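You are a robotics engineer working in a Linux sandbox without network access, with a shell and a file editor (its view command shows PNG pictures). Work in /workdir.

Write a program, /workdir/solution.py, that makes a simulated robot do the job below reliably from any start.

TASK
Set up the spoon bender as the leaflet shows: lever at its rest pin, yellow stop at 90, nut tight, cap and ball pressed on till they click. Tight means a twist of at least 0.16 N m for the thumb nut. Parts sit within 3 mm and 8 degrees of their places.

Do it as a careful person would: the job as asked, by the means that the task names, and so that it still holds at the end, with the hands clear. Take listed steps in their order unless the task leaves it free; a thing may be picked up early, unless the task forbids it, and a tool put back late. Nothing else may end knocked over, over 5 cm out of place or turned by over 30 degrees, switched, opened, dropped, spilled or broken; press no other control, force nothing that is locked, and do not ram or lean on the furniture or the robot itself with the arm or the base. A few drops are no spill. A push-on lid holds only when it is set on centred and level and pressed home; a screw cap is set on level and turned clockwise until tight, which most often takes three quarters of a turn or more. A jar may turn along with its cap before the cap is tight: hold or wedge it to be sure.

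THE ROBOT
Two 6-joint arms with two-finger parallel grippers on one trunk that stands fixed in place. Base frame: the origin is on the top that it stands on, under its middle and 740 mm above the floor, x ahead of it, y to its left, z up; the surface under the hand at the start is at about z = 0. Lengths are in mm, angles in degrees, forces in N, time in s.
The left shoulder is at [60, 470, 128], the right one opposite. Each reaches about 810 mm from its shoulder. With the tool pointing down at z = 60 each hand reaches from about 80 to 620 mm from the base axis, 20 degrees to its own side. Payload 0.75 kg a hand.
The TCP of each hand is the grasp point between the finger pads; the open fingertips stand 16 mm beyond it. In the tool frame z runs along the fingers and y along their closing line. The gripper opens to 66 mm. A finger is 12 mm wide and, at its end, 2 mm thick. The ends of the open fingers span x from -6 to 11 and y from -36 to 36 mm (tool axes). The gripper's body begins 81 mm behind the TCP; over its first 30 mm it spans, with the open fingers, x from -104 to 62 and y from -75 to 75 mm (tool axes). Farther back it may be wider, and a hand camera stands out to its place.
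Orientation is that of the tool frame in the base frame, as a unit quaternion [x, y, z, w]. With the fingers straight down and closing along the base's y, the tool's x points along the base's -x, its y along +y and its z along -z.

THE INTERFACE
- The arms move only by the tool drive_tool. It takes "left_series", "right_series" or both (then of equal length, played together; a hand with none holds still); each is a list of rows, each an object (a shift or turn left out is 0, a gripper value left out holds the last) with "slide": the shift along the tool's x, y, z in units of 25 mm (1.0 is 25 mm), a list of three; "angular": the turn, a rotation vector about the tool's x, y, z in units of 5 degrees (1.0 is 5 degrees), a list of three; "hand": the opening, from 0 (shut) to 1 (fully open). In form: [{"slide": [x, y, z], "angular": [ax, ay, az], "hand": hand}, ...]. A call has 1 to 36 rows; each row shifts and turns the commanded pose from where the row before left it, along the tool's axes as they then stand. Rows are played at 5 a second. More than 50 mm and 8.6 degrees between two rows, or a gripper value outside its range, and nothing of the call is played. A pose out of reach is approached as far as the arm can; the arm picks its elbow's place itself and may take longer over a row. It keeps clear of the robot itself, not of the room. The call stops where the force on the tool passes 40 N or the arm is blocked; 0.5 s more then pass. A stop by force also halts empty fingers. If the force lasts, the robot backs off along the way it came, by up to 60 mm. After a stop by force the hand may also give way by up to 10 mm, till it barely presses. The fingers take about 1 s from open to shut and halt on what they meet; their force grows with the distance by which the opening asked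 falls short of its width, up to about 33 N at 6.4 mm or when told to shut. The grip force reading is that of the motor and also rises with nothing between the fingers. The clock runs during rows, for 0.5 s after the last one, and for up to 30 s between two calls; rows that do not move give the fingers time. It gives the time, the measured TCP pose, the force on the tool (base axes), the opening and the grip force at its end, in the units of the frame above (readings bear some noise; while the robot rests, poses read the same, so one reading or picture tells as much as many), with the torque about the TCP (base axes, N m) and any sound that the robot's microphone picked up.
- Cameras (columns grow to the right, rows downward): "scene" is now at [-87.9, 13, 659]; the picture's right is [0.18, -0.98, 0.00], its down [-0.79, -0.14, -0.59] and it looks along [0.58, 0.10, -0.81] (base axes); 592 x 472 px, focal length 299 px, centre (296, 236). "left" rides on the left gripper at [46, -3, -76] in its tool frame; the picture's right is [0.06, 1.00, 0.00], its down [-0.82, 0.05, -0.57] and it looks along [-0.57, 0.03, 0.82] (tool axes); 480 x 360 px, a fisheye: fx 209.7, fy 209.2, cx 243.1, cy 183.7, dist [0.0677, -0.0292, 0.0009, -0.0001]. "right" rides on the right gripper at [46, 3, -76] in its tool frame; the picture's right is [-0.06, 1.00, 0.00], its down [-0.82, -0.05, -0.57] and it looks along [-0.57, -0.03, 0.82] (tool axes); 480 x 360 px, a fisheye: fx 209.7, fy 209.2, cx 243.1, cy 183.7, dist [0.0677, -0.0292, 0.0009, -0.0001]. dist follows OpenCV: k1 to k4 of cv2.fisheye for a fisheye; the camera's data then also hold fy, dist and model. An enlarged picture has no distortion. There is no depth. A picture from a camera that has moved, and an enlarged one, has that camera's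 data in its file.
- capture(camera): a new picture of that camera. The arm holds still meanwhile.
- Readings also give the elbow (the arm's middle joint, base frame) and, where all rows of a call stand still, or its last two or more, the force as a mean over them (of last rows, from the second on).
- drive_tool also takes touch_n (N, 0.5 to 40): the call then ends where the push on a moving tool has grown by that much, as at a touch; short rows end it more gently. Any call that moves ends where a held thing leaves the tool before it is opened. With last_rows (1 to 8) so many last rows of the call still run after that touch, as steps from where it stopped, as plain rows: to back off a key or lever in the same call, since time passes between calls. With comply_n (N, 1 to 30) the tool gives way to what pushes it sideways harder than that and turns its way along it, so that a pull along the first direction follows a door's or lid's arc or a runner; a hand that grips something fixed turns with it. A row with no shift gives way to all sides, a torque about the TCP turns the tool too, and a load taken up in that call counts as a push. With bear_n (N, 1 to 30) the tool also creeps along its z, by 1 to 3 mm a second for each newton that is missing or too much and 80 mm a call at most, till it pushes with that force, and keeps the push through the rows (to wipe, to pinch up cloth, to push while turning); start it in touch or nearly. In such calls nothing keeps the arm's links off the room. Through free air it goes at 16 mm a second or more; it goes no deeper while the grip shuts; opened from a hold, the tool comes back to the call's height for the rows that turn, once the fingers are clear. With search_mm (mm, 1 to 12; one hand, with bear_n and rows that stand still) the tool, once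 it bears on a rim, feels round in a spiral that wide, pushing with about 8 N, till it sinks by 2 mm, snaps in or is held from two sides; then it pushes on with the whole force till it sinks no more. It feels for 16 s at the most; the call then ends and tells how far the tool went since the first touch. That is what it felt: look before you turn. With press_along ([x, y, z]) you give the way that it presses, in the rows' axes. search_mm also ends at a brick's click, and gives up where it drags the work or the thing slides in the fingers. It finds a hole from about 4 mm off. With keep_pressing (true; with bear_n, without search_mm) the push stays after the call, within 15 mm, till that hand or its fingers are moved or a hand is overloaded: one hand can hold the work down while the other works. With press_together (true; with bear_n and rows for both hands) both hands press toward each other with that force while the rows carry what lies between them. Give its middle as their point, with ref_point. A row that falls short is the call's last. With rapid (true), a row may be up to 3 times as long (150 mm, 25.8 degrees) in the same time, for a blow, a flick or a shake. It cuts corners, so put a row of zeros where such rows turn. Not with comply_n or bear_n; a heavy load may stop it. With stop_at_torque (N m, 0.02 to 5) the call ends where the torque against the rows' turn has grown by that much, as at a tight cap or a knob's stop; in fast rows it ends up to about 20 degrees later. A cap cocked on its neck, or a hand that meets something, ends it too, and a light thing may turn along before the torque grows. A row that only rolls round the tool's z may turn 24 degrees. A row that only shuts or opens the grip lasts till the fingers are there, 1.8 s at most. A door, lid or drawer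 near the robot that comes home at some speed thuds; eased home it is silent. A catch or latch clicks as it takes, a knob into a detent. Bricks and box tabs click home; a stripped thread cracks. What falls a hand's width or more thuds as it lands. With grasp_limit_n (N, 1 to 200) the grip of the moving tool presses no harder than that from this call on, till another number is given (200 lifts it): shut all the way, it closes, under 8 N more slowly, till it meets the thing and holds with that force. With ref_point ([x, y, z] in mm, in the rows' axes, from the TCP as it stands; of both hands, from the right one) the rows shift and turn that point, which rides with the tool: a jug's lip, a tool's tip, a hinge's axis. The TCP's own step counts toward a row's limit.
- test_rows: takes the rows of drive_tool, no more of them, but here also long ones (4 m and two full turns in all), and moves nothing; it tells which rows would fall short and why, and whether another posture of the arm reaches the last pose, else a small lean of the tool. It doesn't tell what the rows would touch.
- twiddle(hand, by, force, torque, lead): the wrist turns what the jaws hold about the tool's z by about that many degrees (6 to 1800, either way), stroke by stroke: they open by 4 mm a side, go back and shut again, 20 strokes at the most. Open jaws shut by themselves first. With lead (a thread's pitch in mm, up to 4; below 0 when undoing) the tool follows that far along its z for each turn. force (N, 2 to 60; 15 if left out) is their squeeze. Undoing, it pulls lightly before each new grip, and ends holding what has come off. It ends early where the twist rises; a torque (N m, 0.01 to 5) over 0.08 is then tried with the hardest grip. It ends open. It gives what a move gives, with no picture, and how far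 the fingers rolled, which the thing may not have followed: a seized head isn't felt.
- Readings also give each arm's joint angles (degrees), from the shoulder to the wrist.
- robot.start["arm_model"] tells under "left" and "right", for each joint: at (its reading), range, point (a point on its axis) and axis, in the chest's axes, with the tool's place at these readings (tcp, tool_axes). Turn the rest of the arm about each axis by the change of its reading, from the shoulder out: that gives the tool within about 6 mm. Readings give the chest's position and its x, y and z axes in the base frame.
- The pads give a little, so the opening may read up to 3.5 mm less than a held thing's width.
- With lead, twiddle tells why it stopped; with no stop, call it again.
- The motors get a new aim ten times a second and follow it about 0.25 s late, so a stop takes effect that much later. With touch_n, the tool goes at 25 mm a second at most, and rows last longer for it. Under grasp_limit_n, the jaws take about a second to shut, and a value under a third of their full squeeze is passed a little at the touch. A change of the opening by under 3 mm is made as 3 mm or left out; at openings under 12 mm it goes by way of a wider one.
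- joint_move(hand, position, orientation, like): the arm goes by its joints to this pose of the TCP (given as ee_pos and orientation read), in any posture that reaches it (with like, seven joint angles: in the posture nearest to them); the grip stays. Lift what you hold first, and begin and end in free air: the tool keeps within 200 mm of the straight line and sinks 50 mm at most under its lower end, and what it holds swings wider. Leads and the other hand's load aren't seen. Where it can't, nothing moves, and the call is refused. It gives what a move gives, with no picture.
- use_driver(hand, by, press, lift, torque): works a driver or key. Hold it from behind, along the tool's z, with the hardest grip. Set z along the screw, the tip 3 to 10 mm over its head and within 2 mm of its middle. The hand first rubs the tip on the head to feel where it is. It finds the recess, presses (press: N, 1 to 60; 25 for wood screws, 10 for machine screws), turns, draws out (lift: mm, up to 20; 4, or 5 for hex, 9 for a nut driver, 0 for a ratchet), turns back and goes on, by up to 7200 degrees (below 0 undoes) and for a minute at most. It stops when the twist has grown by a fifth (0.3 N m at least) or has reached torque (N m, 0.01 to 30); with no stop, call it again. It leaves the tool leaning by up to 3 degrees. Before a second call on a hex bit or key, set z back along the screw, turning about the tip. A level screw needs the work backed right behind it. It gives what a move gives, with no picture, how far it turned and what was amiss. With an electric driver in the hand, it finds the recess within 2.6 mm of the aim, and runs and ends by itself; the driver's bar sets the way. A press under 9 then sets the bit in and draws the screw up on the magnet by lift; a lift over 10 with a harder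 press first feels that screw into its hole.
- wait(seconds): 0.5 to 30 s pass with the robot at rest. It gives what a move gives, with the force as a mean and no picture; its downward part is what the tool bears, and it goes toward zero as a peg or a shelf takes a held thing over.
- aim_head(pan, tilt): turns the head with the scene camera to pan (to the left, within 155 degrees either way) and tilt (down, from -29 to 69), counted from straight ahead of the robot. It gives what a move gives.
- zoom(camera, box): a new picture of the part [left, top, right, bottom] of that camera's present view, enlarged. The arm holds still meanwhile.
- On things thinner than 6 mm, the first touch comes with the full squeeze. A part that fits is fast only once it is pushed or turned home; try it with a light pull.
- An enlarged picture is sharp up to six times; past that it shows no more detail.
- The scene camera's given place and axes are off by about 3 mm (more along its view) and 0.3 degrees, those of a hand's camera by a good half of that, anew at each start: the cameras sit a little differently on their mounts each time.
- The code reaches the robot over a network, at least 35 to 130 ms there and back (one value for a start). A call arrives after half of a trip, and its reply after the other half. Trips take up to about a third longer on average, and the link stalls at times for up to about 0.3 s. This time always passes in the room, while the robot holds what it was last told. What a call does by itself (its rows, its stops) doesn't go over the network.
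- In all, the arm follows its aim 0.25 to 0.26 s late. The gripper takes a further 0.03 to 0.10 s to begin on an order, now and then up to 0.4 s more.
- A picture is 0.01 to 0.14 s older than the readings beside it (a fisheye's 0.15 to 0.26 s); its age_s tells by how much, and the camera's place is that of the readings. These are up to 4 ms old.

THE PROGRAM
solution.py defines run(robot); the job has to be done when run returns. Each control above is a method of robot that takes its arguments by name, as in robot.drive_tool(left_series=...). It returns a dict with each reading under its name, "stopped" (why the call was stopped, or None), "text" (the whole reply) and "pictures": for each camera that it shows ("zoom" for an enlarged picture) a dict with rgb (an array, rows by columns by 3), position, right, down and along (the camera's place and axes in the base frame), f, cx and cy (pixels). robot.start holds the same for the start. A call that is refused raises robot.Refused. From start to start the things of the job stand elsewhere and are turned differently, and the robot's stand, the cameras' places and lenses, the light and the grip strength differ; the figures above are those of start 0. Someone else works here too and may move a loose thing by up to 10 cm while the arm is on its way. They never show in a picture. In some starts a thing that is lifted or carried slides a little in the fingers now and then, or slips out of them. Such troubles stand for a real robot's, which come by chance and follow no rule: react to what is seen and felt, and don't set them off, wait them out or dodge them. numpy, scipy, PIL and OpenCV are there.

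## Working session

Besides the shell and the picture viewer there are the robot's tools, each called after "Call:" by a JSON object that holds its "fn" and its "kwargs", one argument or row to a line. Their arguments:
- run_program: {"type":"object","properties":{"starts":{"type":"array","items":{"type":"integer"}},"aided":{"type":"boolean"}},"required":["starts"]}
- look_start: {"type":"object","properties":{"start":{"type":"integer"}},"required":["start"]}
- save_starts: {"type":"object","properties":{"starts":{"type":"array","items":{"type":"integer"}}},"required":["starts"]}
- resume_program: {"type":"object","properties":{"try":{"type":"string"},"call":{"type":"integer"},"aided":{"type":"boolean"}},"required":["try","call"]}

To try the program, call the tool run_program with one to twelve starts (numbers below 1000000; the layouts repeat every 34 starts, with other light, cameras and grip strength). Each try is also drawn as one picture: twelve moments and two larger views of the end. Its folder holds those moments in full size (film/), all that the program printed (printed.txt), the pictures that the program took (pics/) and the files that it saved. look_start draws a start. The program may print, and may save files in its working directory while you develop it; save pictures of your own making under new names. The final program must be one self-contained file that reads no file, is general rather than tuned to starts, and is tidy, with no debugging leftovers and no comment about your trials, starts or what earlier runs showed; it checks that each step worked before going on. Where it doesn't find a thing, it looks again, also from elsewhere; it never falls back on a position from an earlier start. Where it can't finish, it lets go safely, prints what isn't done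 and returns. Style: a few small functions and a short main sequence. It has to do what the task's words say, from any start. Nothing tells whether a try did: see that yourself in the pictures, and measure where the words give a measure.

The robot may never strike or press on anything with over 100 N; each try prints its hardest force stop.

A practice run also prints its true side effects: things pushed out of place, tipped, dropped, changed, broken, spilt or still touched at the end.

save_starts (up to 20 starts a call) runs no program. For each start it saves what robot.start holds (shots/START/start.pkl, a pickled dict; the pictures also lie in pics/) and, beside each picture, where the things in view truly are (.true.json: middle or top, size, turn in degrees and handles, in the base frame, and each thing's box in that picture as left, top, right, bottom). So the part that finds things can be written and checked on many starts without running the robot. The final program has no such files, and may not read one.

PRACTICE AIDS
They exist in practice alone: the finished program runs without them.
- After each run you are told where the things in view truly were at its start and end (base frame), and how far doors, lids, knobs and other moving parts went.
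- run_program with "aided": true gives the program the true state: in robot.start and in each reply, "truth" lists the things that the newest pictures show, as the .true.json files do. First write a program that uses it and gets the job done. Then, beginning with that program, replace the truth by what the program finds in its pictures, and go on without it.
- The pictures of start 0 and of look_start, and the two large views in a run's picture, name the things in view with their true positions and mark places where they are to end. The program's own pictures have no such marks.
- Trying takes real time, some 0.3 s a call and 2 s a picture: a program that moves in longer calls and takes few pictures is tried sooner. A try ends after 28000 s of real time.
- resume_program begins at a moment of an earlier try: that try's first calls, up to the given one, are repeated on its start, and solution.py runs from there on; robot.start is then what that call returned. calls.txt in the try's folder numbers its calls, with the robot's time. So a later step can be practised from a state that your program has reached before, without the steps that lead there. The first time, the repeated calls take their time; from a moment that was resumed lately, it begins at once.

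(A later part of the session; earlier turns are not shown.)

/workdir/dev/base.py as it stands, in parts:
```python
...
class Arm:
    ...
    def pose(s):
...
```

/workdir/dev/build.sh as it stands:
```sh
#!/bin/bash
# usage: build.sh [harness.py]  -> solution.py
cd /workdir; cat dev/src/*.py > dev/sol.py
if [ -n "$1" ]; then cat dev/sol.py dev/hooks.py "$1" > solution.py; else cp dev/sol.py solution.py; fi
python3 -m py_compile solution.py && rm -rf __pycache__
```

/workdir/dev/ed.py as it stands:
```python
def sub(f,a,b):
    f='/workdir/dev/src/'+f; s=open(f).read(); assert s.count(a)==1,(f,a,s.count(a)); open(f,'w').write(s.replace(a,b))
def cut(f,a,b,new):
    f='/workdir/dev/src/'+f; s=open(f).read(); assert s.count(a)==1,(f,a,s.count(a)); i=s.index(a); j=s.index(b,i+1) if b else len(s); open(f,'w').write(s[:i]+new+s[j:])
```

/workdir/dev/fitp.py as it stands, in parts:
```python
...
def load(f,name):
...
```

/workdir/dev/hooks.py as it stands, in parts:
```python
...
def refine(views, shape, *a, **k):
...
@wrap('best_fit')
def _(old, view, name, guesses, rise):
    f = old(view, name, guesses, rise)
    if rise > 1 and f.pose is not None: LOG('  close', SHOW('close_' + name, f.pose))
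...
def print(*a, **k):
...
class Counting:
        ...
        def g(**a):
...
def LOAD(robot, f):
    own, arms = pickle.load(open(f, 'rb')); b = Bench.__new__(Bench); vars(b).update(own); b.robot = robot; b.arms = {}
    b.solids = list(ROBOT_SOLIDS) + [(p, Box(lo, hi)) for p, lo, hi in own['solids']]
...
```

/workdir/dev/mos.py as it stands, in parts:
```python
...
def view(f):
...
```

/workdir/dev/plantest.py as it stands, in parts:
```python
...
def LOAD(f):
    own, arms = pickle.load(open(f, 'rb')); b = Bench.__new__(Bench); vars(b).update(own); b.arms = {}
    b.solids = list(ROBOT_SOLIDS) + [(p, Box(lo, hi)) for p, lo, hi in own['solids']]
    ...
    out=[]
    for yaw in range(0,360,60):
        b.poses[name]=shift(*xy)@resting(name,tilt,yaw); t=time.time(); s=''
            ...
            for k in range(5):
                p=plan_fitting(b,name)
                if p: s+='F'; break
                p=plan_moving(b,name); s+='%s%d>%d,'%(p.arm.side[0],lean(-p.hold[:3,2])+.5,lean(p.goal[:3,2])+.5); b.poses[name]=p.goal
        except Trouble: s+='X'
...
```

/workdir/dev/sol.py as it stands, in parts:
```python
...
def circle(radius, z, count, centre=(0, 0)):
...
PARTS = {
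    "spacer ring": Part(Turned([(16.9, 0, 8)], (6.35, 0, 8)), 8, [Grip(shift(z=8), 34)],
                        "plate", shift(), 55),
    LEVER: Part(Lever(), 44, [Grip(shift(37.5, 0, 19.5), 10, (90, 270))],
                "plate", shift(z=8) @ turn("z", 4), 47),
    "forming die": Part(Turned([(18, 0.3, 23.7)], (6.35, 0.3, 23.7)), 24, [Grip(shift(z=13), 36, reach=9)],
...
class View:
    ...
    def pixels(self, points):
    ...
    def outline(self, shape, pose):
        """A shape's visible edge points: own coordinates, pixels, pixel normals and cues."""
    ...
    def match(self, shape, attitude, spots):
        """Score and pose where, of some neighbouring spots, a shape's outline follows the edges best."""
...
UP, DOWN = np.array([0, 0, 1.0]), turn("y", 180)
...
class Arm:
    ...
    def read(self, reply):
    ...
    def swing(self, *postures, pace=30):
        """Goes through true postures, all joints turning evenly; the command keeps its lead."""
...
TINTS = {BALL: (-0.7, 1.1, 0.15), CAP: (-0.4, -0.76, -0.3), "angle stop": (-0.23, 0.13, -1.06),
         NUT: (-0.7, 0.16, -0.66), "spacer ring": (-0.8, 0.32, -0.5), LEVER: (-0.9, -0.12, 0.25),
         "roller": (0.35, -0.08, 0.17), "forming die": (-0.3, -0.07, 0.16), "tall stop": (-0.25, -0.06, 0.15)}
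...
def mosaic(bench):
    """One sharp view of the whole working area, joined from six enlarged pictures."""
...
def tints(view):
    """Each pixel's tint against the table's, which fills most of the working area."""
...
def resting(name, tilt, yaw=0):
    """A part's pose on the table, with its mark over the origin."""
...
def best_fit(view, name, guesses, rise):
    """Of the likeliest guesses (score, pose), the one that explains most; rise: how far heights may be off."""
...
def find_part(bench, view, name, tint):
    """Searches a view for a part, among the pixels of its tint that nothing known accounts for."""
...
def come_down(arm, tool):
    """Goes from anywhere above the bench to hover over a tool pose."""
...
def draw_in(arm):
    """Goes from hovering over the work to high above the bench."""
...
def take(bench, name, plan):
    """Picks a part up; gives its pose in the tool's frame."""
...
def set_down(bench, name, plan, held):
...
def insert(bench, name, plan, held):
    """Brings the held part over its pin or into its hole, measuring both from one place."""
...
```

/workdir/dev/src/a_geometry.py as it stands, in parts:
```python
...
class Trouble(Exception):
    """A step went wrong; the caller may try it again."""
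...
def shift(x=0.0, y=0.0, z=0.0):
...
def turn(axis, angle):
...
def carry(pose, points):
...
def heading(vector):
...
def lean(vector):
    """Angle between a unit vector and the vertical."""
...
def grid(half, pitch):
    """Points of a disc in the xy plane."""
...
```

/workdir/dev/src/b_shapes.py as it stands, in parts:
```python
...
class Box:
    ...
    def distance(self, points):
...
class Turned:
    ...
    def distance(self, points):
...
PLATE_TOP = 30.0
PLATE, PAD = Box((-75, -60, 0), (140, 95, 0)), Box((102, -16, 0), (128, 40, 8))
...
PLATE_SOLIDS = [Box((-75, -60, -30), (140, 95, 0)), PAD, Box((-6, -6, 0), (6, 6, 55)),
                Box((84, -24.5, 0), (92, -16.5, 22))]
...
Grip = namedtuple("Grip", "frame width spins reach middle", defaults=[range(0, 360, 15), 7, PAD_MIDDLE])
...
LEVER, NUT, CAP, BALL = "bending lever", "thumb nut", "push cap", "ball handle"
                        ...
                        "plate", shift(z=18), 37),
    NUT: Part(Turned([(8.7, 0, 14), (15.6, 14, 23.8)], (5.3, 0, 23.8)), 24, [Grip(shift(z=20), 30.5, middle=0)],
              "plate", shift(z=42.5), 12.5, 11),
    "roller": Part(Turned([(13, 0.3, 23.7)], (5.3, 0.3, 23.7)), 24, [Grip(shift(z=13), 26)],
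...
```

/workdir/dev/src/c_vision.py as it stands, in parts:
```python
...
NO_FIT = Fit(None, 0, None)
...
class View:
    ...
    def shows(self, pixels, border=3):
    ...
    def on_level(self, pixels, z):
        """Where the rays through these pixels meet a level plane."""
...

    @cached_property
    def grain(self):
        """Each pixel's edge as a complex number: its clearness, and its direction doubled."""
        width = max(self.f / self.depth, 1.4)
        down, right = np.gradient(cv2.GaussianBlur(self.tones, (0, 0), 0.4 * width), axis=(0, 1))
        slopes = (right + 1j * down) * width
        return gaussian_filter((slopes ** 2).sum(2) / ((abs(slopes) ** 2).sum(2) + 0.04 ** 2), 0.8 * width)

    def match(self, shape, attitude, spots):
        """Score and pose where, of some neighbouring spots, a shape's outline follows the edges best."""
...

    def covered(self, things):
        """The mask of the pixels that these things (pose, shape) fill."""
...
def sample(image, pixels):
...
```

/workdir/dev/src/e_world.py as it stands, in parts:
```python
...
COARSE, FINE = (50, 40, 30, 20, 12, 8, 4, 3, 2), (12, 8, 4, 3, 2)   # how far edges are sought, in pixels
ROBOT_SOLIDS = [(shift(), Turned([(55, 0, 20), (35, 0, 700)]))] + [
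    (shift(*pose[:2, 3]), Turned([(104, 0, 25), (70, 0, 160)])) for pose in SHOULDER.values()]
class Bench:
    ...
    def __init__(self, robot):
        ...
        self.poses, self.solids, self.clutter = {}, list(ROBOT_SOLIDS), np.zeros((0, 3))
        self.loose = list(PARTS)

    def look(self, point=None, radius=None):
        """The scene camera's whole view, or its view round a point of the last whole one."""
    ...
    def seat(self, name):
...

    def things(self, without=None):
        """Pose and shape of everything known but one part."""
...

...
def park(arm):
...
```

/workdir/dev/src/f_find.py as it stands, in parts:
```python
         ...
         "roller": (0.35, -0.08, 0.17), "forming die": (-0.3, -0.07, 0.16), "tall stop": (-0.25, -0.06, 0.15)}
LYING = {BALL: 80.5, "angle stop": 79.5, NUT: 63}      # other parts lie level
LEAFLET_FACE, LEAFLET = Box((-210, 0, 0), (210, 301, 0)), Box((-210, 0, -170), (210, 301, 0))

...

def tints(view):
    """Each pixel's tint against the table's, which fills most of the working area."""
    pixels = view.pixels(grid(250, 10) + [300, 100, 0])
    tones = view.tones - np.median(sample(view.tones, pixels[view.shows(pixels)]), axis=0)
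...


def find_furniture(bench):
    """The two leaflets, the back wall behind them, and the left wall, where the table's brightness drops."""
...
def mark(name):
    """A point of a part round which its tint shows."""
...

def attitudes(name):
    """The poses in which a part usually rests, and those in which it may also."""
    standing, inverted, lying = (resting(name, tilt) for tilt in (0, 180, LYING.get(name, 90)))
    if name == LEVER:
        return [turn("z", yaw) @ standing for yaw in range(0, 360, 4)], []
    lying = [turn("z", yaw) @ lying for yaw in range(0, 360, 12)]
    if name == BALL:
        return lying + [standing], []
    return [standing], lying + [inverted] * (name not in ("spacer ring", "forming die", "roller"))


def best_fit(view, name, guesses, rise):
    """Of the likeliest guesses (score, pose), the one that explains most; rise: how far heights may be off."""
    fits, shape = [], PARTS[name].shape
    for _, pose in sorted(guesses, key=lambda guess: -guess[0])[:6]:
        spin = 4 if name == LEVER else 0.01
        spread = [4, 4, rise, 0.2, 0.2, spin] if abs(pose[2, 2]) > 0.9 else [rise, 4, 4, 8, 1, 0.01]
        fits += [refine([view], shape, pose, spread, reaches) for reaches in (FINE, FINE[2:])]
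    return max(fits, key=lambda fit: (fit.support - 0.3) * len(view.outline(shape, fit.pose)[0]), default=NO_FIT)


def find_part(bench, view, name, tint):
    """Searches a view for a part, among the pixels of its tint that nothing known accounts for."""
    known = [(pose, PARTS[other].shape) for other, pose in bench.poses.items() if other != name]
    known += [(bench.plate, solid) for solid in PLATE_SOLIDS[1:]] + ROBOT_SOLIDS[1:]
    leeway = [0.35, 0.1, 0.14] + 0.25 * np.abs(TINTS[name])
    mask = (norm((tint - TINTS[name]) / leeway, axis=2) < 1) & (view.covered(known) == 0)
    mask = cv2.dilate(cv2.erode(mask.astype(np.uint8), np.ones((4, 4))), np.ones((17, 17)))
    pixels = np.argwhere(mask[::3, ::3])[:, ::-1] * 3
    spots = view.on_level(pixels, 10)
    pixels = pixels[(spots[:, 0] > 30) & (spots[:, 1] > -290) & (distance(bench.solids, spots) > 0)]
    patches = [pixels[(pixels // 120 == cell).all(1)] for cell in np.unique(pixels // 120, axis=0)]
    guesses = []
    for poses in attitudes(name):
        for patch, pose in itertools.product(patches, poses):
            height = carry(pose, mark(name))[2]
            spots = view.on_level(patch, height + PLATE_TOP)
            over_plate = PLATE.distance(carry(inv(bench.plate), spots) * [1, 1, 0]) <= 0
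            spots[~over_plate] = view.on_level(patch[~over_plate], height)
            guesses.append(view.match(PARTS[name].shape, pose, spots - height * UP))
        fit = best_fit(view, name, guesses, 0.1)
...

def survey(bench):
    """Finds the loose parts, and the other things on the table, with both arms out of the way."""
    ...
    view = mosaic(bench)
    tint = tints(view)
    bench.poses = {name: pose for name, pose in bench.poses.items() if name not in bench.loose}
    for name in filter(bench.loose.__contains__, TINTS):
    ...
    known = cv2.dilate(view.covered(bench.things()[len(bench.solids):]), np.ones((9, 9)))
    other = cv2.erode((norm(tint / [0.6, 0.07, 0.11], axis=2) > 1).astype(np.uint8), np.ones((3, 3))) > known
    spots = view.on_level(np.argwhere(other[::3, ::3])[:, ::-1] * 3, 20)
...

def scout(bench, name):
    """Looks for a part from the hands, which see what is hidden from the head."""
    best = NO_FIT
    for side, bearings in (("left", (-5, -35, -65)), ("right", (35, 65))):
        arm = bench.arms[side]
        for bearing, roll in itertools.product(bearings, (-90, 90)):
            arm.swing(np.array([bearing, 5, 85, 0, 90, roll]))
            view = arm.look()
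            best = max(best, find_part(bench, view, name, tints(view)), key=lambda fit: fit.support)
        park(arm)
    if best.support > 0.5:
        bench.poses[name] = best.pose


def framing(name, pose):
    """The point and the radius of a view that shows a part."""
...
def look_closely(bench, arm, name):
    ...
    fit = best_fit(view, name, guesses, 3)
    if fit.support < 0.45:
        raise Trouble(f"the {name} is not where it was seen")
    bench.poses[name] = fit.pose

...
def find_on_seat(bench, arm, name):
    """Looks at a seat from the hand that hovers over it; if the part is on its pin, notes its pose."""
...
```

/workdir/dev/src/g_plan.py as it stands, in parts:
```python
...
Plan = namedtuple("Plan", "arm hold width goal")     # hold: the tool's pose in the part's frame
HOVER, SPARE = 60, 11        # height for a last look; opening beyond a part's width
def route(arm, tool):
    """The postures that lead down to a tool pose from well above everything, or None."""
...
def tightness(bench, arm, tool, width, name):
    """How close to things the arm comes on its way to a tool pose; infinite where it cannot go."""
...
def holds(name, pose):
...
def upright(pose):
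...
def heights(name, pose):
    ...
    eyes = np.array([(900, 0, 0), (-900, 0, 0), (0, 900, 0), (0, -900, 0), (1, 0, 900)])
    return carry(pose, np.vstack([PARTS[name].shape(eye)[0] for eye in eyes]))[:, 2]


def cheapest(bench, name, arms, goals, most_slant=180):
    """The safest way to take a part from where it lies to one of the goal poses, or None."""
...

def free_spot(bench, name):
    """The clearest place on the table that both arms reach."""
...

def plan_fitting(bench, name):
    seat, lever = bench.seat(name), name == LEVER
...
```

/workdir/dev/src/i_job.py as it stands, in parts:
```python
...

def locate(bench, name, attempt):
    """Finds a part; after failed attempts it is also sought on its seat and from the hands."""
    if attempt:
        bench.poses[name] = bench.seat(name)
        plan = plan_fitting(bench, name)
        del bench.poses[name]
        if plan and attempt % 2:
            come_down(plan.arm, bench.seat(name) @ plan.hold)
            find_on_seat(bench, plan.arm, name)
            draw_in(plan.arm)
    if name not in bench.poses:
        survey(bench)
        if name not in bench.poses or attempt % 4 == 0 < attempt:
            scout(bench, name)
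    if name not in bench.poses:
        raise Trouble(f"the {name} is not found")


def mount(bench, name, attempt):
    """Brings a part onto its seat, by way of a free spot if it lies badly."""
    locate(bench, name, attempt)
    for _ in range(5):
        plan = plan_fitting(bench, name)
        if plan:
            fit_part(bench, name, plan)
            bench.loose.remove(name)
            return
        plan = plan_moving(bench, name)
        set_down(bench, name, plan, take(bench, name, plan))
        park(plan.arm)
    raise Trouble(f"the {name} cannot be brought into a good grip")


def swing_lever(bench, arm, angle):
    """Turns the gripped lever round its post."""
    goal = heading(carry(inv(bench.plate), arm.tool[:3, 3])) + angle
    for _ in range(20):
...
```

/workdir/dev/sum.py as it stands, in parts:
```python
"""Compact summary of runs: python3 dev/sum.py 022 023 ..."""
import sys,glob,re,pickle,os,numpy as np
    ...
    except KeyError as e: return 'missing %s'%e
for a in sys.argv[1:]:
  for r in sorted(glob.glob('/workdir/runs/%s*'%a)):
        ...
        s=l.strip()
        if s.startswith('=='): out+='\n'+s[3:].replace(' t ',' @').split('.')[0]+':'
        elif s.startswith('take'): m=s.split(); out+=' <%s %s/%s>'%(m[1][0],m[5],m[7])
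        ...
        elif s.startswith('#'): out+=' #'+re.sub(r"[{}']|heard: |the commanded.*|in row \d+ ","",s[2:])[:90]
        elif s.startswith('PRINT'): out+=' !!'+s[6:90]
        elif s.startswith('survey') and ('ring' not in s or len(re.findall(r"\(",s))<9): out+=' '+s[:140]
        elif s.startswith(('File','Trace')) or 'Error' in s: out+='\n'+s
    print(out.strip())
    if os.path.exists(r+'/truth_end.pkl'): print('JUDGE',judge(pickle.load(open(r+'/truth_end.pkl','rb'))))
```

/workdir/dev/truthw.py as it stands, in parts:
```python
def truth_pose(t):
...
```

```bash
cd /workdir; export OMP_NUM_THREADS=1 OPENBLAS_NUM_THREADS=1; S=runs/022_start2/state_604.pkl; t(){ echo "$1 $2"; python3 dev/plantest.py $S "$1" $2 "[(130,150),(420,300)]" | tail -n +2; }; (t "angle stop" 79.5; t "tall stop" 180; t "thumb nut" 180; t "thumb nut" 63; t "ball handle" 80.5) > /tmp/a.txt & (t "push cap" 90; t "push cap" 180; t "forming die" 90; t roller 90; t "spacer ring" 90) > /tmp/b.txt; wait; cat /tmp/a.txt /tmp/b.txt | sed 's/([0-9]*s)//g'; cat dev/findtest.py; ls runs/022_start1/pics | tail -30 | tr '\n' ' '
```

```text
angle stop 79.5
(130, 150) l45>0,F l35>0,F l40>0,F l35>0,F r60>0,F r40>0,F
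(420, 300) l80>80,r55>0,F l80>80,r50>0,F l35>0,F l35>0,F l35>0,F l80>80,r50>0,F
tall stop 180
(130, 150) l180>180,r180>180,l180>180,r140>90,l45>0, l140>90,r60>0,F l180>180,r180>180,r140>90,l45>0,F l140>90,r55>0,F l180>180,r180>180,r140>90,l45>0,F r140>90,r90>90,r60>0,F
(420, 300) l180>180,r140>90,l45>0,F l180>180,l180>180,r140>90,l45>0,F l140>90,r55>0,F l140>90,r45>0,F l180>180,r140>90,l45>0,F l180>180,r140>90,l45>0,F
thumb nut 180
(130, 150) X X X X X X
(420, 300) X X X X X X
thumb nut 63
(130, 150) l35>0,F l25>0,F l35>0,F l35>0,F l35>0,F r40>0,F
(420, 300) l65>63,r50>0,F l25>0,F l15>0,F l35>0,F l30>0,F l65>63,r45>0,F
ball handle 80.5
(130, 150) l45>0,F l40>0,F l45>0,F l35>0,F r60>0,F r40>0,F
(420, 300) l80>81,r60>0,F l45>0,F l35>0,F l40>0,F l40>0,F l47>0,F
push cap 90
(130, 150) l90>90,l90>90,r90>90,r90>90,l90>90, l40>0,F l90>90,r90>90,l90>90,l90>90,l90>90, l40>0,F l90>90,l90>90,r90>90,r90>90,l90>90, r40>0,F
(420, 300) l90>90,r90>90,r90>90,r90>90,l90>90, l90>90,l90>90,l90>90,r90>90,l90>90, l90>90,l90>90,r90>90,l90>90,r90>90, l90>90,l90>90,l90>90,l90>90,l90>90, l90>90,r90>90,r90>90,l90>90,l90>90, l90>90,r90>90,l90>90,r90>90,r90>90,
push cap 180
(130, 150) X X X X X X
(420, 300) X X X X X X
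forming die 90
(130, 150) l90>90,r50>0,F l40>0,F l90>90,r50>0,F l40>0,F l90>90,r50>0,F r40>0,F
(420, 300) l90>90,r50>0,F l90>90,r50>0,F l40>0,F l90>90,r50>0,F l40>0,F l90>90,r50>0,F
roller 90
(130, 150) l90>90,r55>0,F l40>0,F l90>90,r55>0,F l40>0,F l90>90,r55>0,F r40>0,F
(420, 300) l90>90,r55>0,F l90>90,r55>0,F l40>0,F l90>90,r55>0,F l40>0,F l90>90,r55>0,F
spacer ring 90
(130, 150) l90>90,r50>0,F l90>90,r50>0,F l90>90,r50>0,F l90>90,r50>0,F l90>90,r50>0,F l90>90,r50>0,F
(420, 300) l90>90,r50>0,F l90>90,r50>0,F l90>90,r50>0,F l90>90,r50>0,F l90>90,r50>0,F l90>90,r50>0,F
import sys,time; sys.path.insert(0,'/workdir/dev')
from mos import *
import sol
exec(open('/workdir/dev/truthw.py').read())
def fake(n):
    v,w,tr=mosaic_(n)
    b=Bench.__new__(Bench); b.poses={}; b.solids=list(ROBOT_SOLIDS); b.whole=w; b.clutter=np.zeros((0,3))
    red, green, blue = np.moveaxis(w.rgb, 2, 0)
    spots = w.on_level(np.argwhere((blue > 1.5 * red + 4) & (blue > 1.15 * green))[:, ::-1], PLATE_TOP)
    spots = spots[(spots[:, 0] > 80) & (spots[:, 0] < 700)]; spot = spots[norm(spots - np.median(spots, axis=0), axis=1) < 150].mean(0)
    gs=[shift(*spot) @ turn("z", yaw) @ shift(*-(PLATE.low + PLATE.high) / 2) for yaw in (-120,-90,-60)]
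    f=max((refine([v], plate_shape, g, [30, 30, .1, 0.1, 0.1, 30], COARSE) for g in gs),key=lambda f:f.support); b.plate=f.pose
    return b,v,tr
if __name__=='__main__':
  for n in map(int,sys.argv[1:]):
    b,v,tr=fake(n); t0=time.time(); find_furniture(b)
    print('==',n,'walls',b.solids[6][0][1,3],b.solids[5][0][0,3],'leaflets',[(carry(p,[0,0,0])[:2]+96*np.array([-np.sin(np.radians(heading(p[:2,0]))),np.cos(np.radians(heading(p[:2,0])))])).round().tolist()+[round(heading(p[:2,0]))] for p,_ in b.solids[3:5]],'true',[t['centre'][:2]+[t['yaw']] for t in tr if t['name']=='leaflet'])
    tint=tints(v); out=[]
    for name in TINTS:
        t1=time.time(); f=find_part(b,v,name,tint); b.poses[name]=f.pose
        t=[t for t in tr if t['name']==name][0]
        c=carry(f.pose,[71.5,0,22] if name=='bending lever' else [0,0,PARTS[name].height/2])
        e=norm(c-t['centre']); out.append('%s %.2f e%.0f t%.0f%s'%(name.split()[0],f.support,e,time.time()-t1,' !!' if e>10 or abs(lean(f.pose[:3,2])-t['tilt'])>12 else ''))
    print('  ',' | '.join(out))
    draw(v,[(PARTS[k].shape,p) for k,p in b.poses.items()],f'/workdir/view/find{n}.png')
962_zoom.json 962_zoom.png 964_zoom.json 964_zoom.png 966_zoom.json 966_zoom.png 970_zoom.json 970_zoom.png 971_zoom.json 971_zoom.png 974_scene.json 974_scene.png 975_zoom.json 975_zoom.png 976_zoom.json 976_zoom.png 977_zoom.json 977_zoom.png 978_zoom.json 978_zoom.png 979_zoom.json 979_zoom.png 980_zoom.json 980_zoom.png 981_scene.json 981_scene.png 982_zoom.json 982_zoom.png 983_scene.json 983_scene.png 
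```

```bash
cd /workdir; cat > dev/surv.py <<'E'
"""python3 dev/surv.py RUN STATE SCENE_INDEX name  -> re-run find_part on a saved survey"""
import sys,json; sys.path.insert(0,'/workdir/dev')
from plantest import *
from PIL import Image
def pic(f):
    d=json.load(open(f+'.json')); d['rgb']=np.array(Image.open(f+'.png').convert('RGB')); return d
class Fake:
    def __init__(s,run,n): s.run,s.n=run,n
    def capture(s,camera): return {'pictures':{'scene':pic('%s/pics/%03d_scene'%(s.run,s.n))}}
    def zoom(s,camera,box): s.n+=1; return {'pictures':{'zoom':pic('%s/pics/%03d_zoom'%(s.run,s.n))}}
def surveys(run):
    ns=sorted(int(f.split('/')[-1].split('_')[0]) for f in glob.glob(run+'/pics/*_scene.png'))
    return [n for n in ns if len(glob.glob('%s/pics/%03d_zoom.png'%(run,n+6))) and not any(m in ns for m in range(n+1,n+7)) and all(glob.glob('%s/pics/%03d_zoom.png'%(run,n+k)) for k in range(1,7))]
def state_before(run,n):
    return '%s/state_%d.pkl'%(run,max([k for k in (int(f.split('_')[-1][:-4]) for f in glob.glob(run+'/state_*.pkl')) if k<=n]))
def setup(run,n):
    b=LOAD(state_before(run,n)); b.robot=Fake(run,n); b.poses={k:p for k,p in b.poses.items() if k not in b.loose}; v=mosaic(b); return b,v
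def crop(v,pt,half=80,poses=()):
    im=np.clip(v.rgb,0,255).astype(np.uint8).copy()
    for sh,p in poses:
        for q in v.outline(sh,p)[1]: cv2.circle(im,tuple(int(c) for c in np.round(q*16)),8,(255,0,255),-1,cv2.LINE_AA,4)
    return cv2.resize(cv2.getRectSubPix(im,(2*half,2*half),tuple(map(float,v.pixels(np.array(pt,float))))),(320,320),interpolation=cv2.INTER_CUBIC)
E
cat > /tmp/t.py <<'E'
import sys; sys.path.insert(0,'/workdir/dev')
from surv import *
ims=[]
for run,true in (('runs/022_start1',(163,55,12)),('runs/022_start2',(171,-48,12))):
    ns=surveys(run); print(run,ns); b,v=setup(run,ns[-1]); t=tints(v); name='tall stop'; f=find_part(b,v,name,t); print(f.support,f.pose[:3,3])
    leeway = [0.35, 0.1, 0.14] + 0.25 * np.abs(TINTS[name]); m=norm((t - TINTS[name]) / leeway, axis=2) < 1
    gs=[v.match(PARTS[name].shape,resting(name,90,y),grid(25,1)+[true[0],true[1],0]) for y in range(0,360,12)]; g=best_fit(v,name,gs,.1); print('true',g.support,g.pose[:3,3],max(x[0] for x in gs))
    ims+=[crop(v,true),crop(v,true,poses=[(PARTS[name].shape,g.pose)]),crop(v,f.pose[:3,3],poses=[(PARTS[name].shape,f.pose)])]
    v.rgb[m]=(0,255,0); ims.append(crop(v,true))
Image.fromarray(np.vstack([np.hstack(ims[:4]),np.hstack(ims[4:])])).save('view/m.png')
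E
export OMP_NUM_THREADS=1 OPENBLAS_NUM_THREADS=1; python3 /tmp/t.py
```

```text
runs/022_start1 [37, 71, 483, 674, 703, 715, 722, 913, 920, 932, 939, 974]
0.5734265734265734 [257.19454735  24.20584698  11.99937239]
true 0.8125 [164.77215237  83.37391822  11.99937679] 13.196654641582443
runs/022_start2 [36, 660, 681, 698, 710, 750, 836, 848, 855, 890]
0.5103448275862069 [ 650.99054732 -120.00339918   11.99969456]
true 0.7310344827586207 [170.60852855 -20.38565956  12.00011889] 11.907277878312538
```

View /workdir/view/m.png

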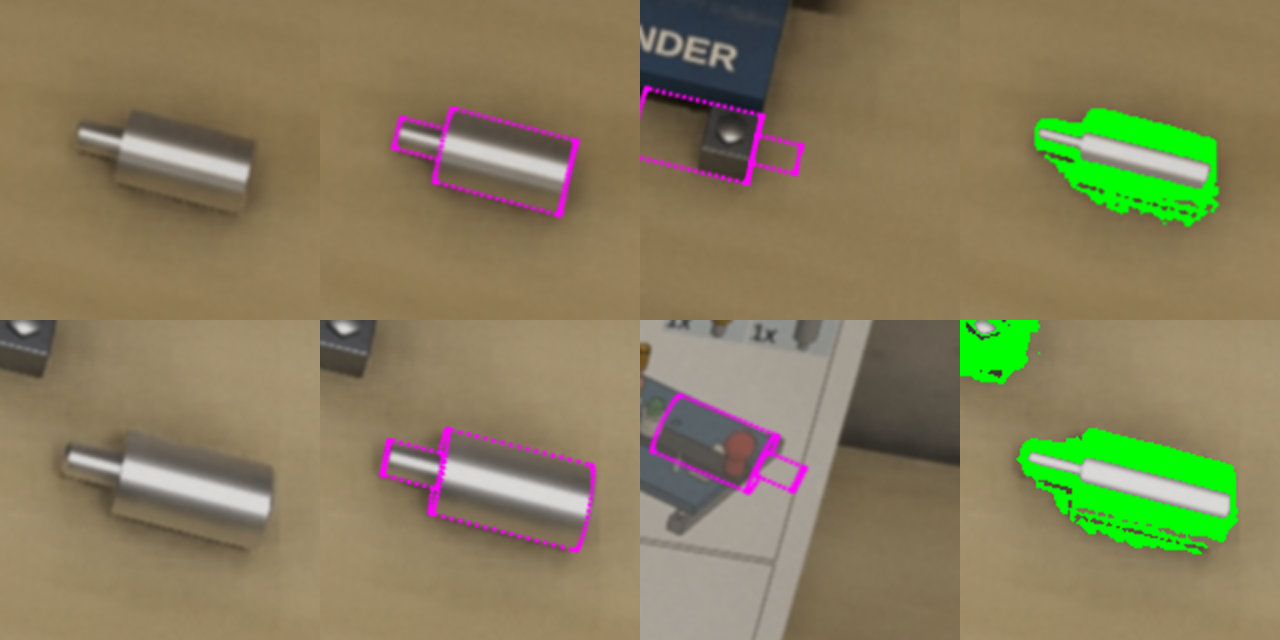

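```bash
cd /workdir; python3 - <<'E'
import sys; sys.path.insert(0,'dev')
from ed import *
sub('f_find.py','''LYING = {BALL: 80.5, "angle stop": 79.5, NUT: 63}      # other parts lie level
''','''LYING = {BALL: [80.5], "angle stop": [79.5], NUT: [90, 63]}      # tilts; other parts lie level
''')
cut('f_find.py','def attitudes(','def survey(','''def attitudes(name):
    """The poses in which a part usually rests, and those in which it may also."""
    if name == LEVER:
        return [turn("z", yaw) @ resting(name, 0) for yaw in range(0, 360, 4)], []
    lying = [turn("z", yaw) @ pose for pose in [resting(name, tilt) for tilt in LYING.get(name, [90])]
             for yaw in range(0, 360, 12)]
    if name == BALL:
        return lying + [resting(name, 0)], []
    return [resting(name, 0)], lying + [resting(name, 180)] * (name not in ("spacer ring", "forming die", "roller"))


def best_fit(view, name, guesses, rise, count=6, credit=lambda fit: fit.support):
    """Of the likeliest guesses (score, pose), the one that explains most; rise: how far heights may be off."""
    fits, shape = [], PARTS[name].shape
    for _, pose in sorted(guesses, key=lambda guess: -guess[0])[:count]:
        spin = 4 if name == LEVER else 0.01
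        spread = [4, 4, rise, 0.2, 0.2, spin] if abs(pose[2, 2]) > 0.9 else [rise, 4, 4, 8, 1, 0.01]
        fits += [refine([view], shape, pose, spread, reaches) for reaches in (FINE, FINE[2:])]
    return max(fits, key=lambda fit: (credit(fit) - 0.3) * len(view.outline(shape, fit.pose)[0]), default=NO_FIT)


def patches(bench, view, name):
    """The pixels of a part's tint, in open view, that nothing known accounts for; in small groups."""
    known = [(pose, PARTS[other].shape) for other, pose in bench.poses.items() if other != name]
    known += [(bench.plate, solid) for solid in PLATE_SOLIDS[1:]] + ROBOT_SOLIDS[1:]
    leeway = [0.35, 0.1, 0.14] + 0.25 * np.abs(TINTS[name])
    mask = (norm((view.tints - TINTS[name]) / leeway, axis=2) < 1) & (view.covered(known) == 0)
    mask = cv2.dilate(cv2.erode(mask.astype(np.uint8), np.ones((4, 4))), np.ones((17, 17)))
    pixels = np.argwhere(mask[::3, ::3])[:, ::-1] * 3
    spots, sight = (view.on_level(pixels, z) for z in (10, np.array([50, 80, 120])[:, None, None]))
    pixels = pixels[(spots[:, 1] > -290) & (distance(bench.solids, sight) > 0).all(0)]
    return [pixels[(pixels // 120 == cell).all(1)] for cell in np.unique(pixels // 120, axis=0)]


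def find_part(bench, view, name):
    """Searches a view for a part, on the table and on the plate."""
    guesses, groups = [], patches(bench, view, name)
    for poses in attitudes(name):
        for patch in groups:
            matches = []
            for pose in poses:
                height = carry(pose, mark(name))[2]
                spots = view.on_level(patch, height + PLATE_TOP)
                over_plate = PLATE.distance(carry(inv(bench.plate), spots) * [1, 1, 0]) <= 0
                spots[~over_plate] = view.on_level(patch[~over_plate], height)
                matches.append(view.match(PARTS[name].shape, pose, spots - height * UP))
            guesses += sorted(matches, key=lambda match: -match[0])[:3]
        fit = best_fit(view, name, guesses, 0.1, 36, lambda fit: bench.credit(name, fit))
        if fit.support > 0.6 and not bench.mistakes[name]:
            break
    return fit


''')
cut('f_find.py','def tints(','def find_furniture(','')
sub('c_vision.py','''    def match(self''','''    @cached_property
    def tints(self):
        """Each pixel's tint against the table's, which fills most of the working area."""
        pixels = self.pixels(grid(400, 10) + [200, 100, 0])
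        tones = self.tones - np.median(sample(self.tones, pixels[self.shows(pixels)]), axis=0)
        return tones @ np.array([[1 / 3, 1, 0], [1 / 3, -1, -1], [1 / 3, 0, 1]], np.float32)

    def match(self''')
sub('c_vision.py','grid(400, 10) + [200, 100, 0]','grid(250, 10) + [300, 100, 0]')
sub('f_find.py','''    tint = tints(view)
''','')
sub('f_find.py','find_part(bench, view, name, tint)\n        if','find_part(bench, view, name)\n        if')
sub('f_find.py','norm(tint / [0.6','norm(view.tints / [0.6')
cut('f_find.py','def scout(','def framing(','''def scout(bench, name):
    """Looks for a part also from the hands, which see what is hidden from the head."""
    views = [mosaic(bench)]
    for side, bearings in (("left", (-10, -35, -60)), ("right", (45, 65))):
        arm = bench.arms[side]
        for bearing, roll in itertools.product(bearings, (-90, 90)):
            arm.swing(np.array([bearing, 5, 85, 0, 90, roll]))
            views.append(arm.look())
        park(arm)
    fit = max((find_part(bench, view, name) for view in views), key=lambda fit: bench.credit(name, fit))
    if fit.support > 0.45:
        bench.poses[name] = fit.pose


''')
sub('f_find.py','''    if fit.support < 0.45:
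        raise Trouble(f"the {name} is not where it was seen")''','''    if fit.support < 0.45:
        bench.mistakes[name].append(pose)
        raise Trouble(f"the {name} is not where it was seen")''')
sub('e_world.py','''        self.loose = list(PARTS)
''','''        self.loose, self.mistakes = list(PARTS), {name: [] for name in PARTS}
''')
sub('e_world.py','''    def things(self''','''    def credit(self, name, fit):
        """A fit's support, less for each time that the same sighting came to nothing."""
        gaps = [] if fit.pose is None else [(fit.pose - pose)[:3] for pose in self.mistakes[name]]
        return fit.support * 0.7 ** sum(norm(gap[:, 3]) < 15 and norm(gap[:, 2]) < 0.5 for gap in gaps)

    def things(self''')
# planner
sub('g_plan.py','''    return carry(pose, np.vstack([PARTS[name].shape(eye)[0] for eye in eyes]))[:, 2]''','''    return carry(pose, np.vstack([PARTS[name].shape(eye)[0] for eye in eyes] + [PARTS[name].height * UP]))[:, 2]''')
cut('g_plan.py','def cheapest(','def free_spot(','''def spun(goal, hold):
    """A round part's lying pose, spun so that the hand comes from above."""
    return goal if abs(goal[2, 2]) > 0.9 else goal @ turn("z", heading(-goal[2]) - heading(hold[:, 2]))


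def cheapest(bench, name, pose, arms, goals, most_slant=180):
    """The safest way to take a part from a pose to one of the goal poses, or None."""
    options = [(cost + 5 * np.random.rand(), Plan(arm, hold, width, None))
               for hold, width, cost in holds(name, pose) if lean(-hold[:3, 2]) <= most_slant
               for arm in arms if route(arm, pose @ hold)]
    best, least = None, np.inf
    for cost, plan in sorted(options, key=lambda option: option[0]):
        ends = [spun(goal, plan.hold) for goal in goals]
        tilts = np.array([lean(-(goal @ plan.hold)[:3, 2]) for goal in ends])
        if not ends or tilts.min() > 61 or cost + tilts.min() + 16 > least:
            continue
        cost += tightness(bench, plan.arm, pose @ plan.hold, plan.width + SPARE, name)
        for k in np.argsort(tilts):
            if tilts[k] <= 61 and cost + tilts[k] + 8 < least:
                total = cost + tilts[k] + tightness(bench, plan.arm, ends[k] @ plan.hold, plan.width + SPARE, name)
                if total < least:
                    best, least = plan._replace(goal=ends[k]), total
    return best


''')
cut('g_plan.py','def plan_fitting(',None,'''def plan_fitting(bench, name, pose):
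    if not upright(pose):
        return None
    goals = [bench.seat(name) @ turn("z", spin) for spin in ([0] if name == LEVER else range(0, 360, 30))]
    return cheapest(bench, name, pose, [bench.arms["left"]], goals, 1 if name in (NUT, CAP, BALL) else 21)


def poses_at(bench, name, spot, tilt):
    """The poses with some tilt in which a part finds room on a spot."""
    pose = turn("y", tilt) @ shift(-70 if name == LEVER else 0, 0, -PARTS[name].height / 2)
    pose = shift(z=-heights(name, pose).min()) @ pose
    poses = [shift(*spot) @ turn("z", yaw) @ pose for yaw in range(0, 360, 30)]
    return [pose for pose in poses if bench.gaps(carry(pose, PARTS[name].shape(900 * UP + 1)[0]), name).min() > 8]


def plan_moving(bench, name, pose):
    """A move to a free spot that stands the part up, or else lays it so that the next move can."""
    spot, arms = free_spot(bench, name), bench.arms.values()
    standing = poses_at(bench, name, spot, 0)
    plan = cheapest(bench, name, pose, arms, standing)
    if plan is None and not upright(pose):
        lying = poses_at(bench, name, spot, LYING.get(name, [90])[0])
        plan = cheapest(bench, name, pose, arms, [goal for goal in lying if cheapest(bench, name, goal, arms, standing)])
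    if plan is None and pose[2, 2] < -0.9 and norm(pose[:2, 3] - spot[:2]) > 30:
        plan = cheapest(bench, name, pose, arms, poses_at(bench, name, spot, 180))
    return plan


''')
sub('b_shapes.py','''24, [Grip(shift(z=20), 30.5, middle=0)],
''','''24,
              [Grip(shift(z=20), 30.5, middle=0), Grip(shift(z=5), 17.4, reach=4)],
''')
cut('i_job.py','def locate(','def swing_lever(','''def locate(bench, name, attempt):
    """Finds a part; after failed attempts it is also sought on its seat and from the hands."""
    if attempt:
        bench.poses.pop(name, None)
    plan = attempt % 2 and plan_fitting(bench, name, bench.seat(name))
    if plan:
        come_down(plan.arm, bench.seat(name) @ plan.hold)
        find_on_seat(bench, plan.arm, name)
        draw_in(plan.arm)
    if name not in bench.poses:
        survey(bench)
        if name not in bench.poses or len(bench.mistakes[name]) > 1:
            scout(bench, name)
    if name not in bench.poses:
        raise Trouble(f"the {name} is not found")


def mount(bench, name, attempt):
    """Brings a part onto its seat, by way of a free spot if it lies badly."""
    locate(bench, name, attempt)
    for _ in range(5):
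        plan = plan_fitting(bench, name, bench.poses[name])
        if plan:
            fit_part(bench, name, plan)
            bench.loose.remove(name)
            return
        plan = plan_moving(bench, name, bench.poses[name])
        if plan is None:
            break
        set_down(bench, name, plan, take(bench, name, plan))
        park(plan.arm)
    bench.mistakes[name].append(bench.poses[name])
    raise Trouble(f"no hand can get at the {name}")


''')
s=open('dev/plantest.py').read()
s=s.replace("b.arms = {}","b.arms = {}; b.mistakes={n:[] for n in PARTS}").replace("plan_fitting(b,name)","plan_fitting(b,name,b.poses[name])").replace("p=plan_moving(b,name);","p=plan_moving(b,name,b.poses[name])\n                if not p: raise Trouble()\n               ").replace("range(0,360,60)","range(0,360,90)")
open('dev/plantest.py','w').write(s)
s=open('dev/hooks.py').read()
s=s.replace("b.robot = robot; b.arms = {}","b.robot = robot; b.arms = {}; b.mistakes = {n: [] for n in PARTS}").replace("def _(old, view, name, guesses, rise):\n    f = old(view, name, guesses, rise)","def _(old, view, name, guesses, rise, *a):\n    f = old(view, name, guesses, rise, *a)")
open('dev/hooks.py','w').write(s)
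s=open('dev/findtest.py').read()
s=s.replace("tint=tints(v); out=[]","out=[]; b.mistakes={n:[] for n in PARTS}").replace("find_part(b,v,name,tint)","find_part(b,v,name)")
open('dev/findtest.py','w').write(s)
E
dev/build.sh dev/none.py; export OMP_NUM_THREADS=1 OPENBLAS_NUM_THREADS=1
cat > /tmp/t.py <<'E'
import sys; sys.path.insert(0,'/workdir/dev')
from surv import *
for run,ns in (('runs/022_start1',(674,974)),('runs/022_start2',(660,681,890))):
  for n in ns:
    b,v=setup(run,n); t=time.time(); f=find_part(b,v,'tall stop'); print(run,n,'%.2f'%f.support,f.pose[:3,3].round(),round(lean(f.pose[:3,2])),'%.0fs'%(time.time()-t))
E
S=runs/022_start2/state_604.pkl; t(){ echo "$1 $2"; python3 dev/plantest.py $S "$1" $2 "[(130,150),(420,300)]" | tail -n +2; }
(python3 /tmp/t.py;  python3 dev/findtest.py 0 1 2 3 4 5 6 7 8 9 10 11 | grep -v == | sed 's/ e[0-9] / /g; s/ t[01] / /g; s/[a-z]\{3,\} //g') > /tmp/a.txt 2>&1 & (t "tall stop" 180; t "thumb nut" 180; t "thumb nut" 90; t "push cap" 90; t "push cap" 180) > /tmp/b.txt 2>&1; wait; cat /tmp/a.txt /tmp/b.txt
```

```text
Still running in the background as job /tmp/bash_jobs.1000/71f17cf00c1e (pid 4414).
```

```bash
cat /tmp/a.txt /tmp/b.txt
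```

```text
runs/022_start1 674 0.70 [184.  -8.  12.] 90 7s
runs/022_start1 974 0.82 [165.  83.  12.] 90 7s
runs/022_start2 660 0.90 [402. -95.  12.] 90 7s
runs/022_start2 681 0.62 [418. -94.  -1.] 0 1s
runs/022_start2 890 0.62 [505. -11.  12.] 90 7s
   0.65 | 0.95 | 0.76 | 0.88 | 0.89 | 0.92 t19 | 0.89 | 0.83 | 0.85 t2
   0.68 | 0.97 | 0.88 | 0.91 | 0.92 | 0.91 t25 | 0.90 | 0.85 | 0.79 t1
   0.64 | 0.97 | 0.81 | 0.88 | 0.89 | 0.92 t19 | 0.92 | 0.75 | 0.71 t1
   0.78 | 0.95 | 0.95 | 0.90 | 0.95 | 0.88 t22 | 0.79 | 0.84 | 0.89 t1
   0.88 | 0.98 | 0.91 | 0.94 | 0.92 | 0.86 t22 | 0.85 | 0.87 | 0.92 t1
   0.86 | 0.98 | 0.90 | 0.89 | 0.88 | 0.86 t21 | 0.87 | 0.72 | 0.84 t1
   0.68 | 0.95 | 0.92 | 0.90 | 0.84 | 0.90 t20 | 0.82 | 0.76 t2 | 0.76 t1
   0.66 | 0.98 | 0.88 | 0.95 | 0.89 | 0.90 t19 | 0.84 | 0.85 | 0.84 t1
   0.73 | 0.94 | 0.77 e10 | 0.89 | 0.79 | 0.70 t20 | 0.79 | 0.81 e10 | 0.85 e12 !!
   0.66 | 0.97 | 0.77 | 0.92 | 0.85 | 0.90 t20 | 0.85 | 0.85 | 0.82 t1
   0.84 | 0.97 | 0.92 | 0.92 | 0.91 | 0.92 t21 | 0.83 | 0.81 | 0.78 t1
   0.68 | 0.98 | 0.76 | 0.90 | 0.84 | 0.90 t20 | 0.76 | 0.79 | 0.76 t1
tall stop 180
(130, 150) l140>90,r45>0,F(15s) l140>90,r45>0,F(15s) l140>90,r45>0,F(15s) l140>90,r55>0,F(15s)
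(420, 300) l140>90,r60>0,F(14s) l140>90,r55>0,F(13s) l140>90,r45>0,F(13s) l140>90,r45>0,F(13s)
thumb nut 180
(130, 150) r145>90,r90>90,r90>90,r90>90,r90>90,(81s) r145>90,r90>90,r55>0,F(36s) r145>90,r90>90,r90>90,r90>90,r90>90,(82s) r145>90,r90>90,r55>0,F(33s)
(420, 300) l130>90,r40>0,F(18s) l130>90,r40>0,F(19s) l130>90,r40>0,F(18s) l130>90,r50>0,F(19s)
thumb nut 90
(130, 150) l90>90,r55>0,F(14s) l90>90,r55>0,F(14s) l40>0,F(1s) r55>0,F(1s)
(420, 300) l90>90,r55>0,F(14s) l40>0,F(1s) l50>0,F(1s) l90>90,r55>0,F(15s)
push cap 90
(130, 150) l90>90,r40>0,F(6s) l85>90,r50>0,F(6s) l40>0,F(1s) l90>90,r40>0,F(6s)
(420, 300) l100>90,r50>0,F(6s) l40>0,F(2s) l90>90,r50>0,F(6s) l90>90,r40>0,F(6s)
push cap 180
```

```bash
cd /workdir; tail -3 /tmp/b.txt; export OMP_NUM_THREADS=1 OPENBLAS_NUM_THREADS=1
cat > /tmp/t.py <<'E'
import sys; sys.path.insert(0,'/workdir/dev')
import plantest as P
from surv import *
old=P.best_fit
def bf(view,name,gs,rise,count=6,credit=None):
    gs=sorted(gs,key=lambda g:-g[0]); near=[(k,round(g[0],1)) for k,g in enumerate(gs) if norm(carry(g[1],[0,0,29])[:2]-[171,-48])<15]
    print(len(gs),'true ranks',near,'top',[(round(g[0]),*g[1][:2,3].round().astype(int).tolist()) for g in gs[:40:3]]); return old(view,name,gs,rise,count,credit)
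P.best_fit=bf
b,v=setup('runs/022_start2',890); f=P.find_part(b,v,'tall stop'); Image.fromarray(crop(v,f.pose[:3,3],120,poses=[(PARTS['tall stop'].shape,f.pose)])).save('view/m.png')
E
python3 /tmp/t.py
```

```text
(130, 150) l90>90,r40>0,F(6s) l85>90,r50>0,F(6s) l40>0,F(1s) l90>90,r40>0,F(6s)
(420, 300) l100>90,r50>0,F(6s) l40>0,F(2s) l90>90,r50>0,F(6s) l90>90,r40>0,F(6s)
push cap 180
56 true ranks [] top [(10, 190, -1), (5, 612, -135), (4, 249, -202), (2, 367, -206), (1, 491, 247), (0, 492, -21), (-1, -60, 375), (-2, 483, 528), (-2, 229, -6), (-3, 498, 318), (-3, 185, 73), (-4, 617, -265), (-4, 460, 33), (-4, -34, 370)]
224 true ranks [(15, np.float64(11.5)), (43, np.float64(7.2)), (168, np.float64(-0.7)), (175, np.float64(-1.9)), (182, np.float64(-2.4))] top [(18, 443, -219), (16, 293, -279), (13, 442, -136), (12, 372, -219), (12, 280, -281), (12, 168, -20), (10, 190, -1), (10, 253, -1), (10, 193, 189), (9, 558, 34), (9, 456, -64), (8, 212, 45), (8, 707, 438), (8, 373, -281)]
```

View /workdir/view/m.png

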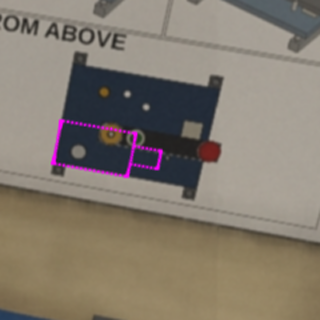

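```bash
cd /workdir; tail -2 /tmp/b.txt; python3 - <<'E'
import sys; sys.path.insert(0,'dev')
from ed import *
sub('f_find.py','''    spots, sight = (view.on_level(pixels, z) for z in (10, np.array([50, 80, 120])[:, None, None]))
    pixels = pixels[(spots[:, 1] > -290) & (distance(bench.solids, sight) > 0).all(0)]
''','''    rays = np.array([view.on_level(pixels, z) for z in (10, 50, 90, 130)])
    pixels = pixels[(rays[0, :, 1] > -290) & (distance(bench.solids, rays) > 0).all(0)]
''')
cut('g_plan.py','def poses_at(','def plan_moving(','''def poses_at(name, spot, tilt):
    """A part's poses with some tilt on a spot, turned all ways round."""
    pose = turn("y", tilt) @ shift(-70 if name == LEVER else 0, 0, -PARTS[name].height / 2)
    pose = shift(z=-heights(name, pose).min()) @ pose
    return [shift(*spot) @ turn("z", yaw) @ pose for yaw in range(0, 360, 20)]


''')
cut('g_plan.py','def plan_moving(',None,'''def plan_moving(bench, name, pose):
    """A move to a free spot that stands the part up, or else lays it so that the next move can."""
    spot, arms, outline = free_spot(bench, name), bench.arms.values(), PARTS[name].shape(900 * UP + 1)[0]
    standing = [goal for goal in poses_at(name, spot, 0) if bench.gaps(carry(goal, outline), name).min() > 8]
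    plan = cheapest(bench, name, pose, arms, standing)
    if plan or upright(pose):
        return plan
    lying = poses_at(name, spot, LYING.get(name, [90])[0])
    good = np.array([cheapest(bench, name, goal, arms, standing) is not None for goal in lying])
    for chosen in (good & np.roll(good, 1) & np.roll(good, -1), good):
        plan = plan or cheapest(bench, name, pose, arms, list(itertools.compress(lying, chosen)))
    if plan is None and pose[2, 2] < -0.9 and norm(pose[:2, 3] - spot[:2]) > 30:
        plan = cheapest(bench, name, pose, arms, poses_at(name, spot, 180))
    return plan


''')
E
dev/build.sh dev/none.py; export OMP_NUM_THREADS=1 OPENBLAS_NUM_THREADS=1; python3 /tmp/t.py | cut -c1-100; cat > /tmp/t2.py <<'E'
import sys; sys.path.insert(0,'/workdir/dev')
from surv import *
b,v=setup('runs/022_start2',890); f=find_part(b,v,'tall stop'); print(f.support,f.pose[:3,3])
E
python3 /tmp/t2.py
```

```text
(130, 150) l180>180,X(13s) l180>180,X(13s) l180>180,X(13s) l180>180,X(13s)
(420, 300) l180>180,X(13s) l180>180,X(13s) l180>180,X(13s) l180>180,X(12s)
49 true ranks [] top [(10, 190, -1), (5, 612, -135), (4, 249, -202), (2, 414, -104), (1, 369, -232),
196 true ranks [(14, np.float64(11.5)), (33, np.float64(7.2)), (141, np.float64(-0.7)), (151, np.flo
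0.7172413793103448 [170.8644865  -20.39322204  12.00018601]
```

```bash
cd /workdir; python3 - <<'E'
import sys; sys.path.insert(0,'dev')
from ed import *
sub('g_plan.py','''    if plan is None and pose[2, 2] < -0.9 and norm(pose[:2, 3] - spot[:2]) > 30:
        plan = cheapest(bench, name, pose, arms, poses_at(name, spot, 180))
    return plan
''','''    for tilt in (105, 180) if pose[2, 2] < -0.9 else ():
        plan = plan or cheapest(bench, name, pose, arms, poses_at(name, spot, tilt))
    return plan
''')
s=open('dev/sum.py').read()
s=s.replace("""    if os.path.exists(r+'/truth_end.pkl'): print(""","""    if os.path.exists(r+'/truth_end.pkl') and 'Not done' not in out: print(""")
s=s.replace("""out+=' #'+re.sub(r"[{}']|heard: |the commanded.*|in row \\d+ ","",s[2:])[:90]""","""out+=' #'+short(s[2:])""")
s=s.replace("""out+=' !!'+s[6:90]""","""out+=' !!'+short(s[6:])""")
s=s.replace("for a in sys.argv[1:]:","""def short(s):
    s=re.sub(r"[{}']|the commanded.*|stopped in row \\d+ \\(\\w+ hand\\):?|heard.: |\\(the readings.*|a move was cut short: ","",s)
    for a,b in (('the torque grew by the amount asked','tq'),('the held thing left the tool','DROP'),('tool went since the first touch','went'),('the force on the tool passed its limit at','F'),('it sank and bears again, or is held from two sides','sank'),('the ','')): s=s.replace(a,b)
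    return re.sub(r' +',' ',s).strip(' ;:')[:70]
for a in sys.argv[1:]:""")
s=s.replace("""out+=' '+s[:140]""","""out+=' V'+str([m for m in re.findall(r"'(\\w+)': (\\(.*?\\))",s) if m[0] in cur or m[0]=='stop' and 'tall' in cur][-1 if 'tall' in cur else 0:][:1]).replace(' ','').replace("'",'')""")
s=s.replace("""        if s.startswith('=='): out""","""        if s.startswith('=='): cur=s; out""")
open('dev/sum.py','w').write(s)
E
dev/build.sh dev/none.py
```

```text
(no output)
```

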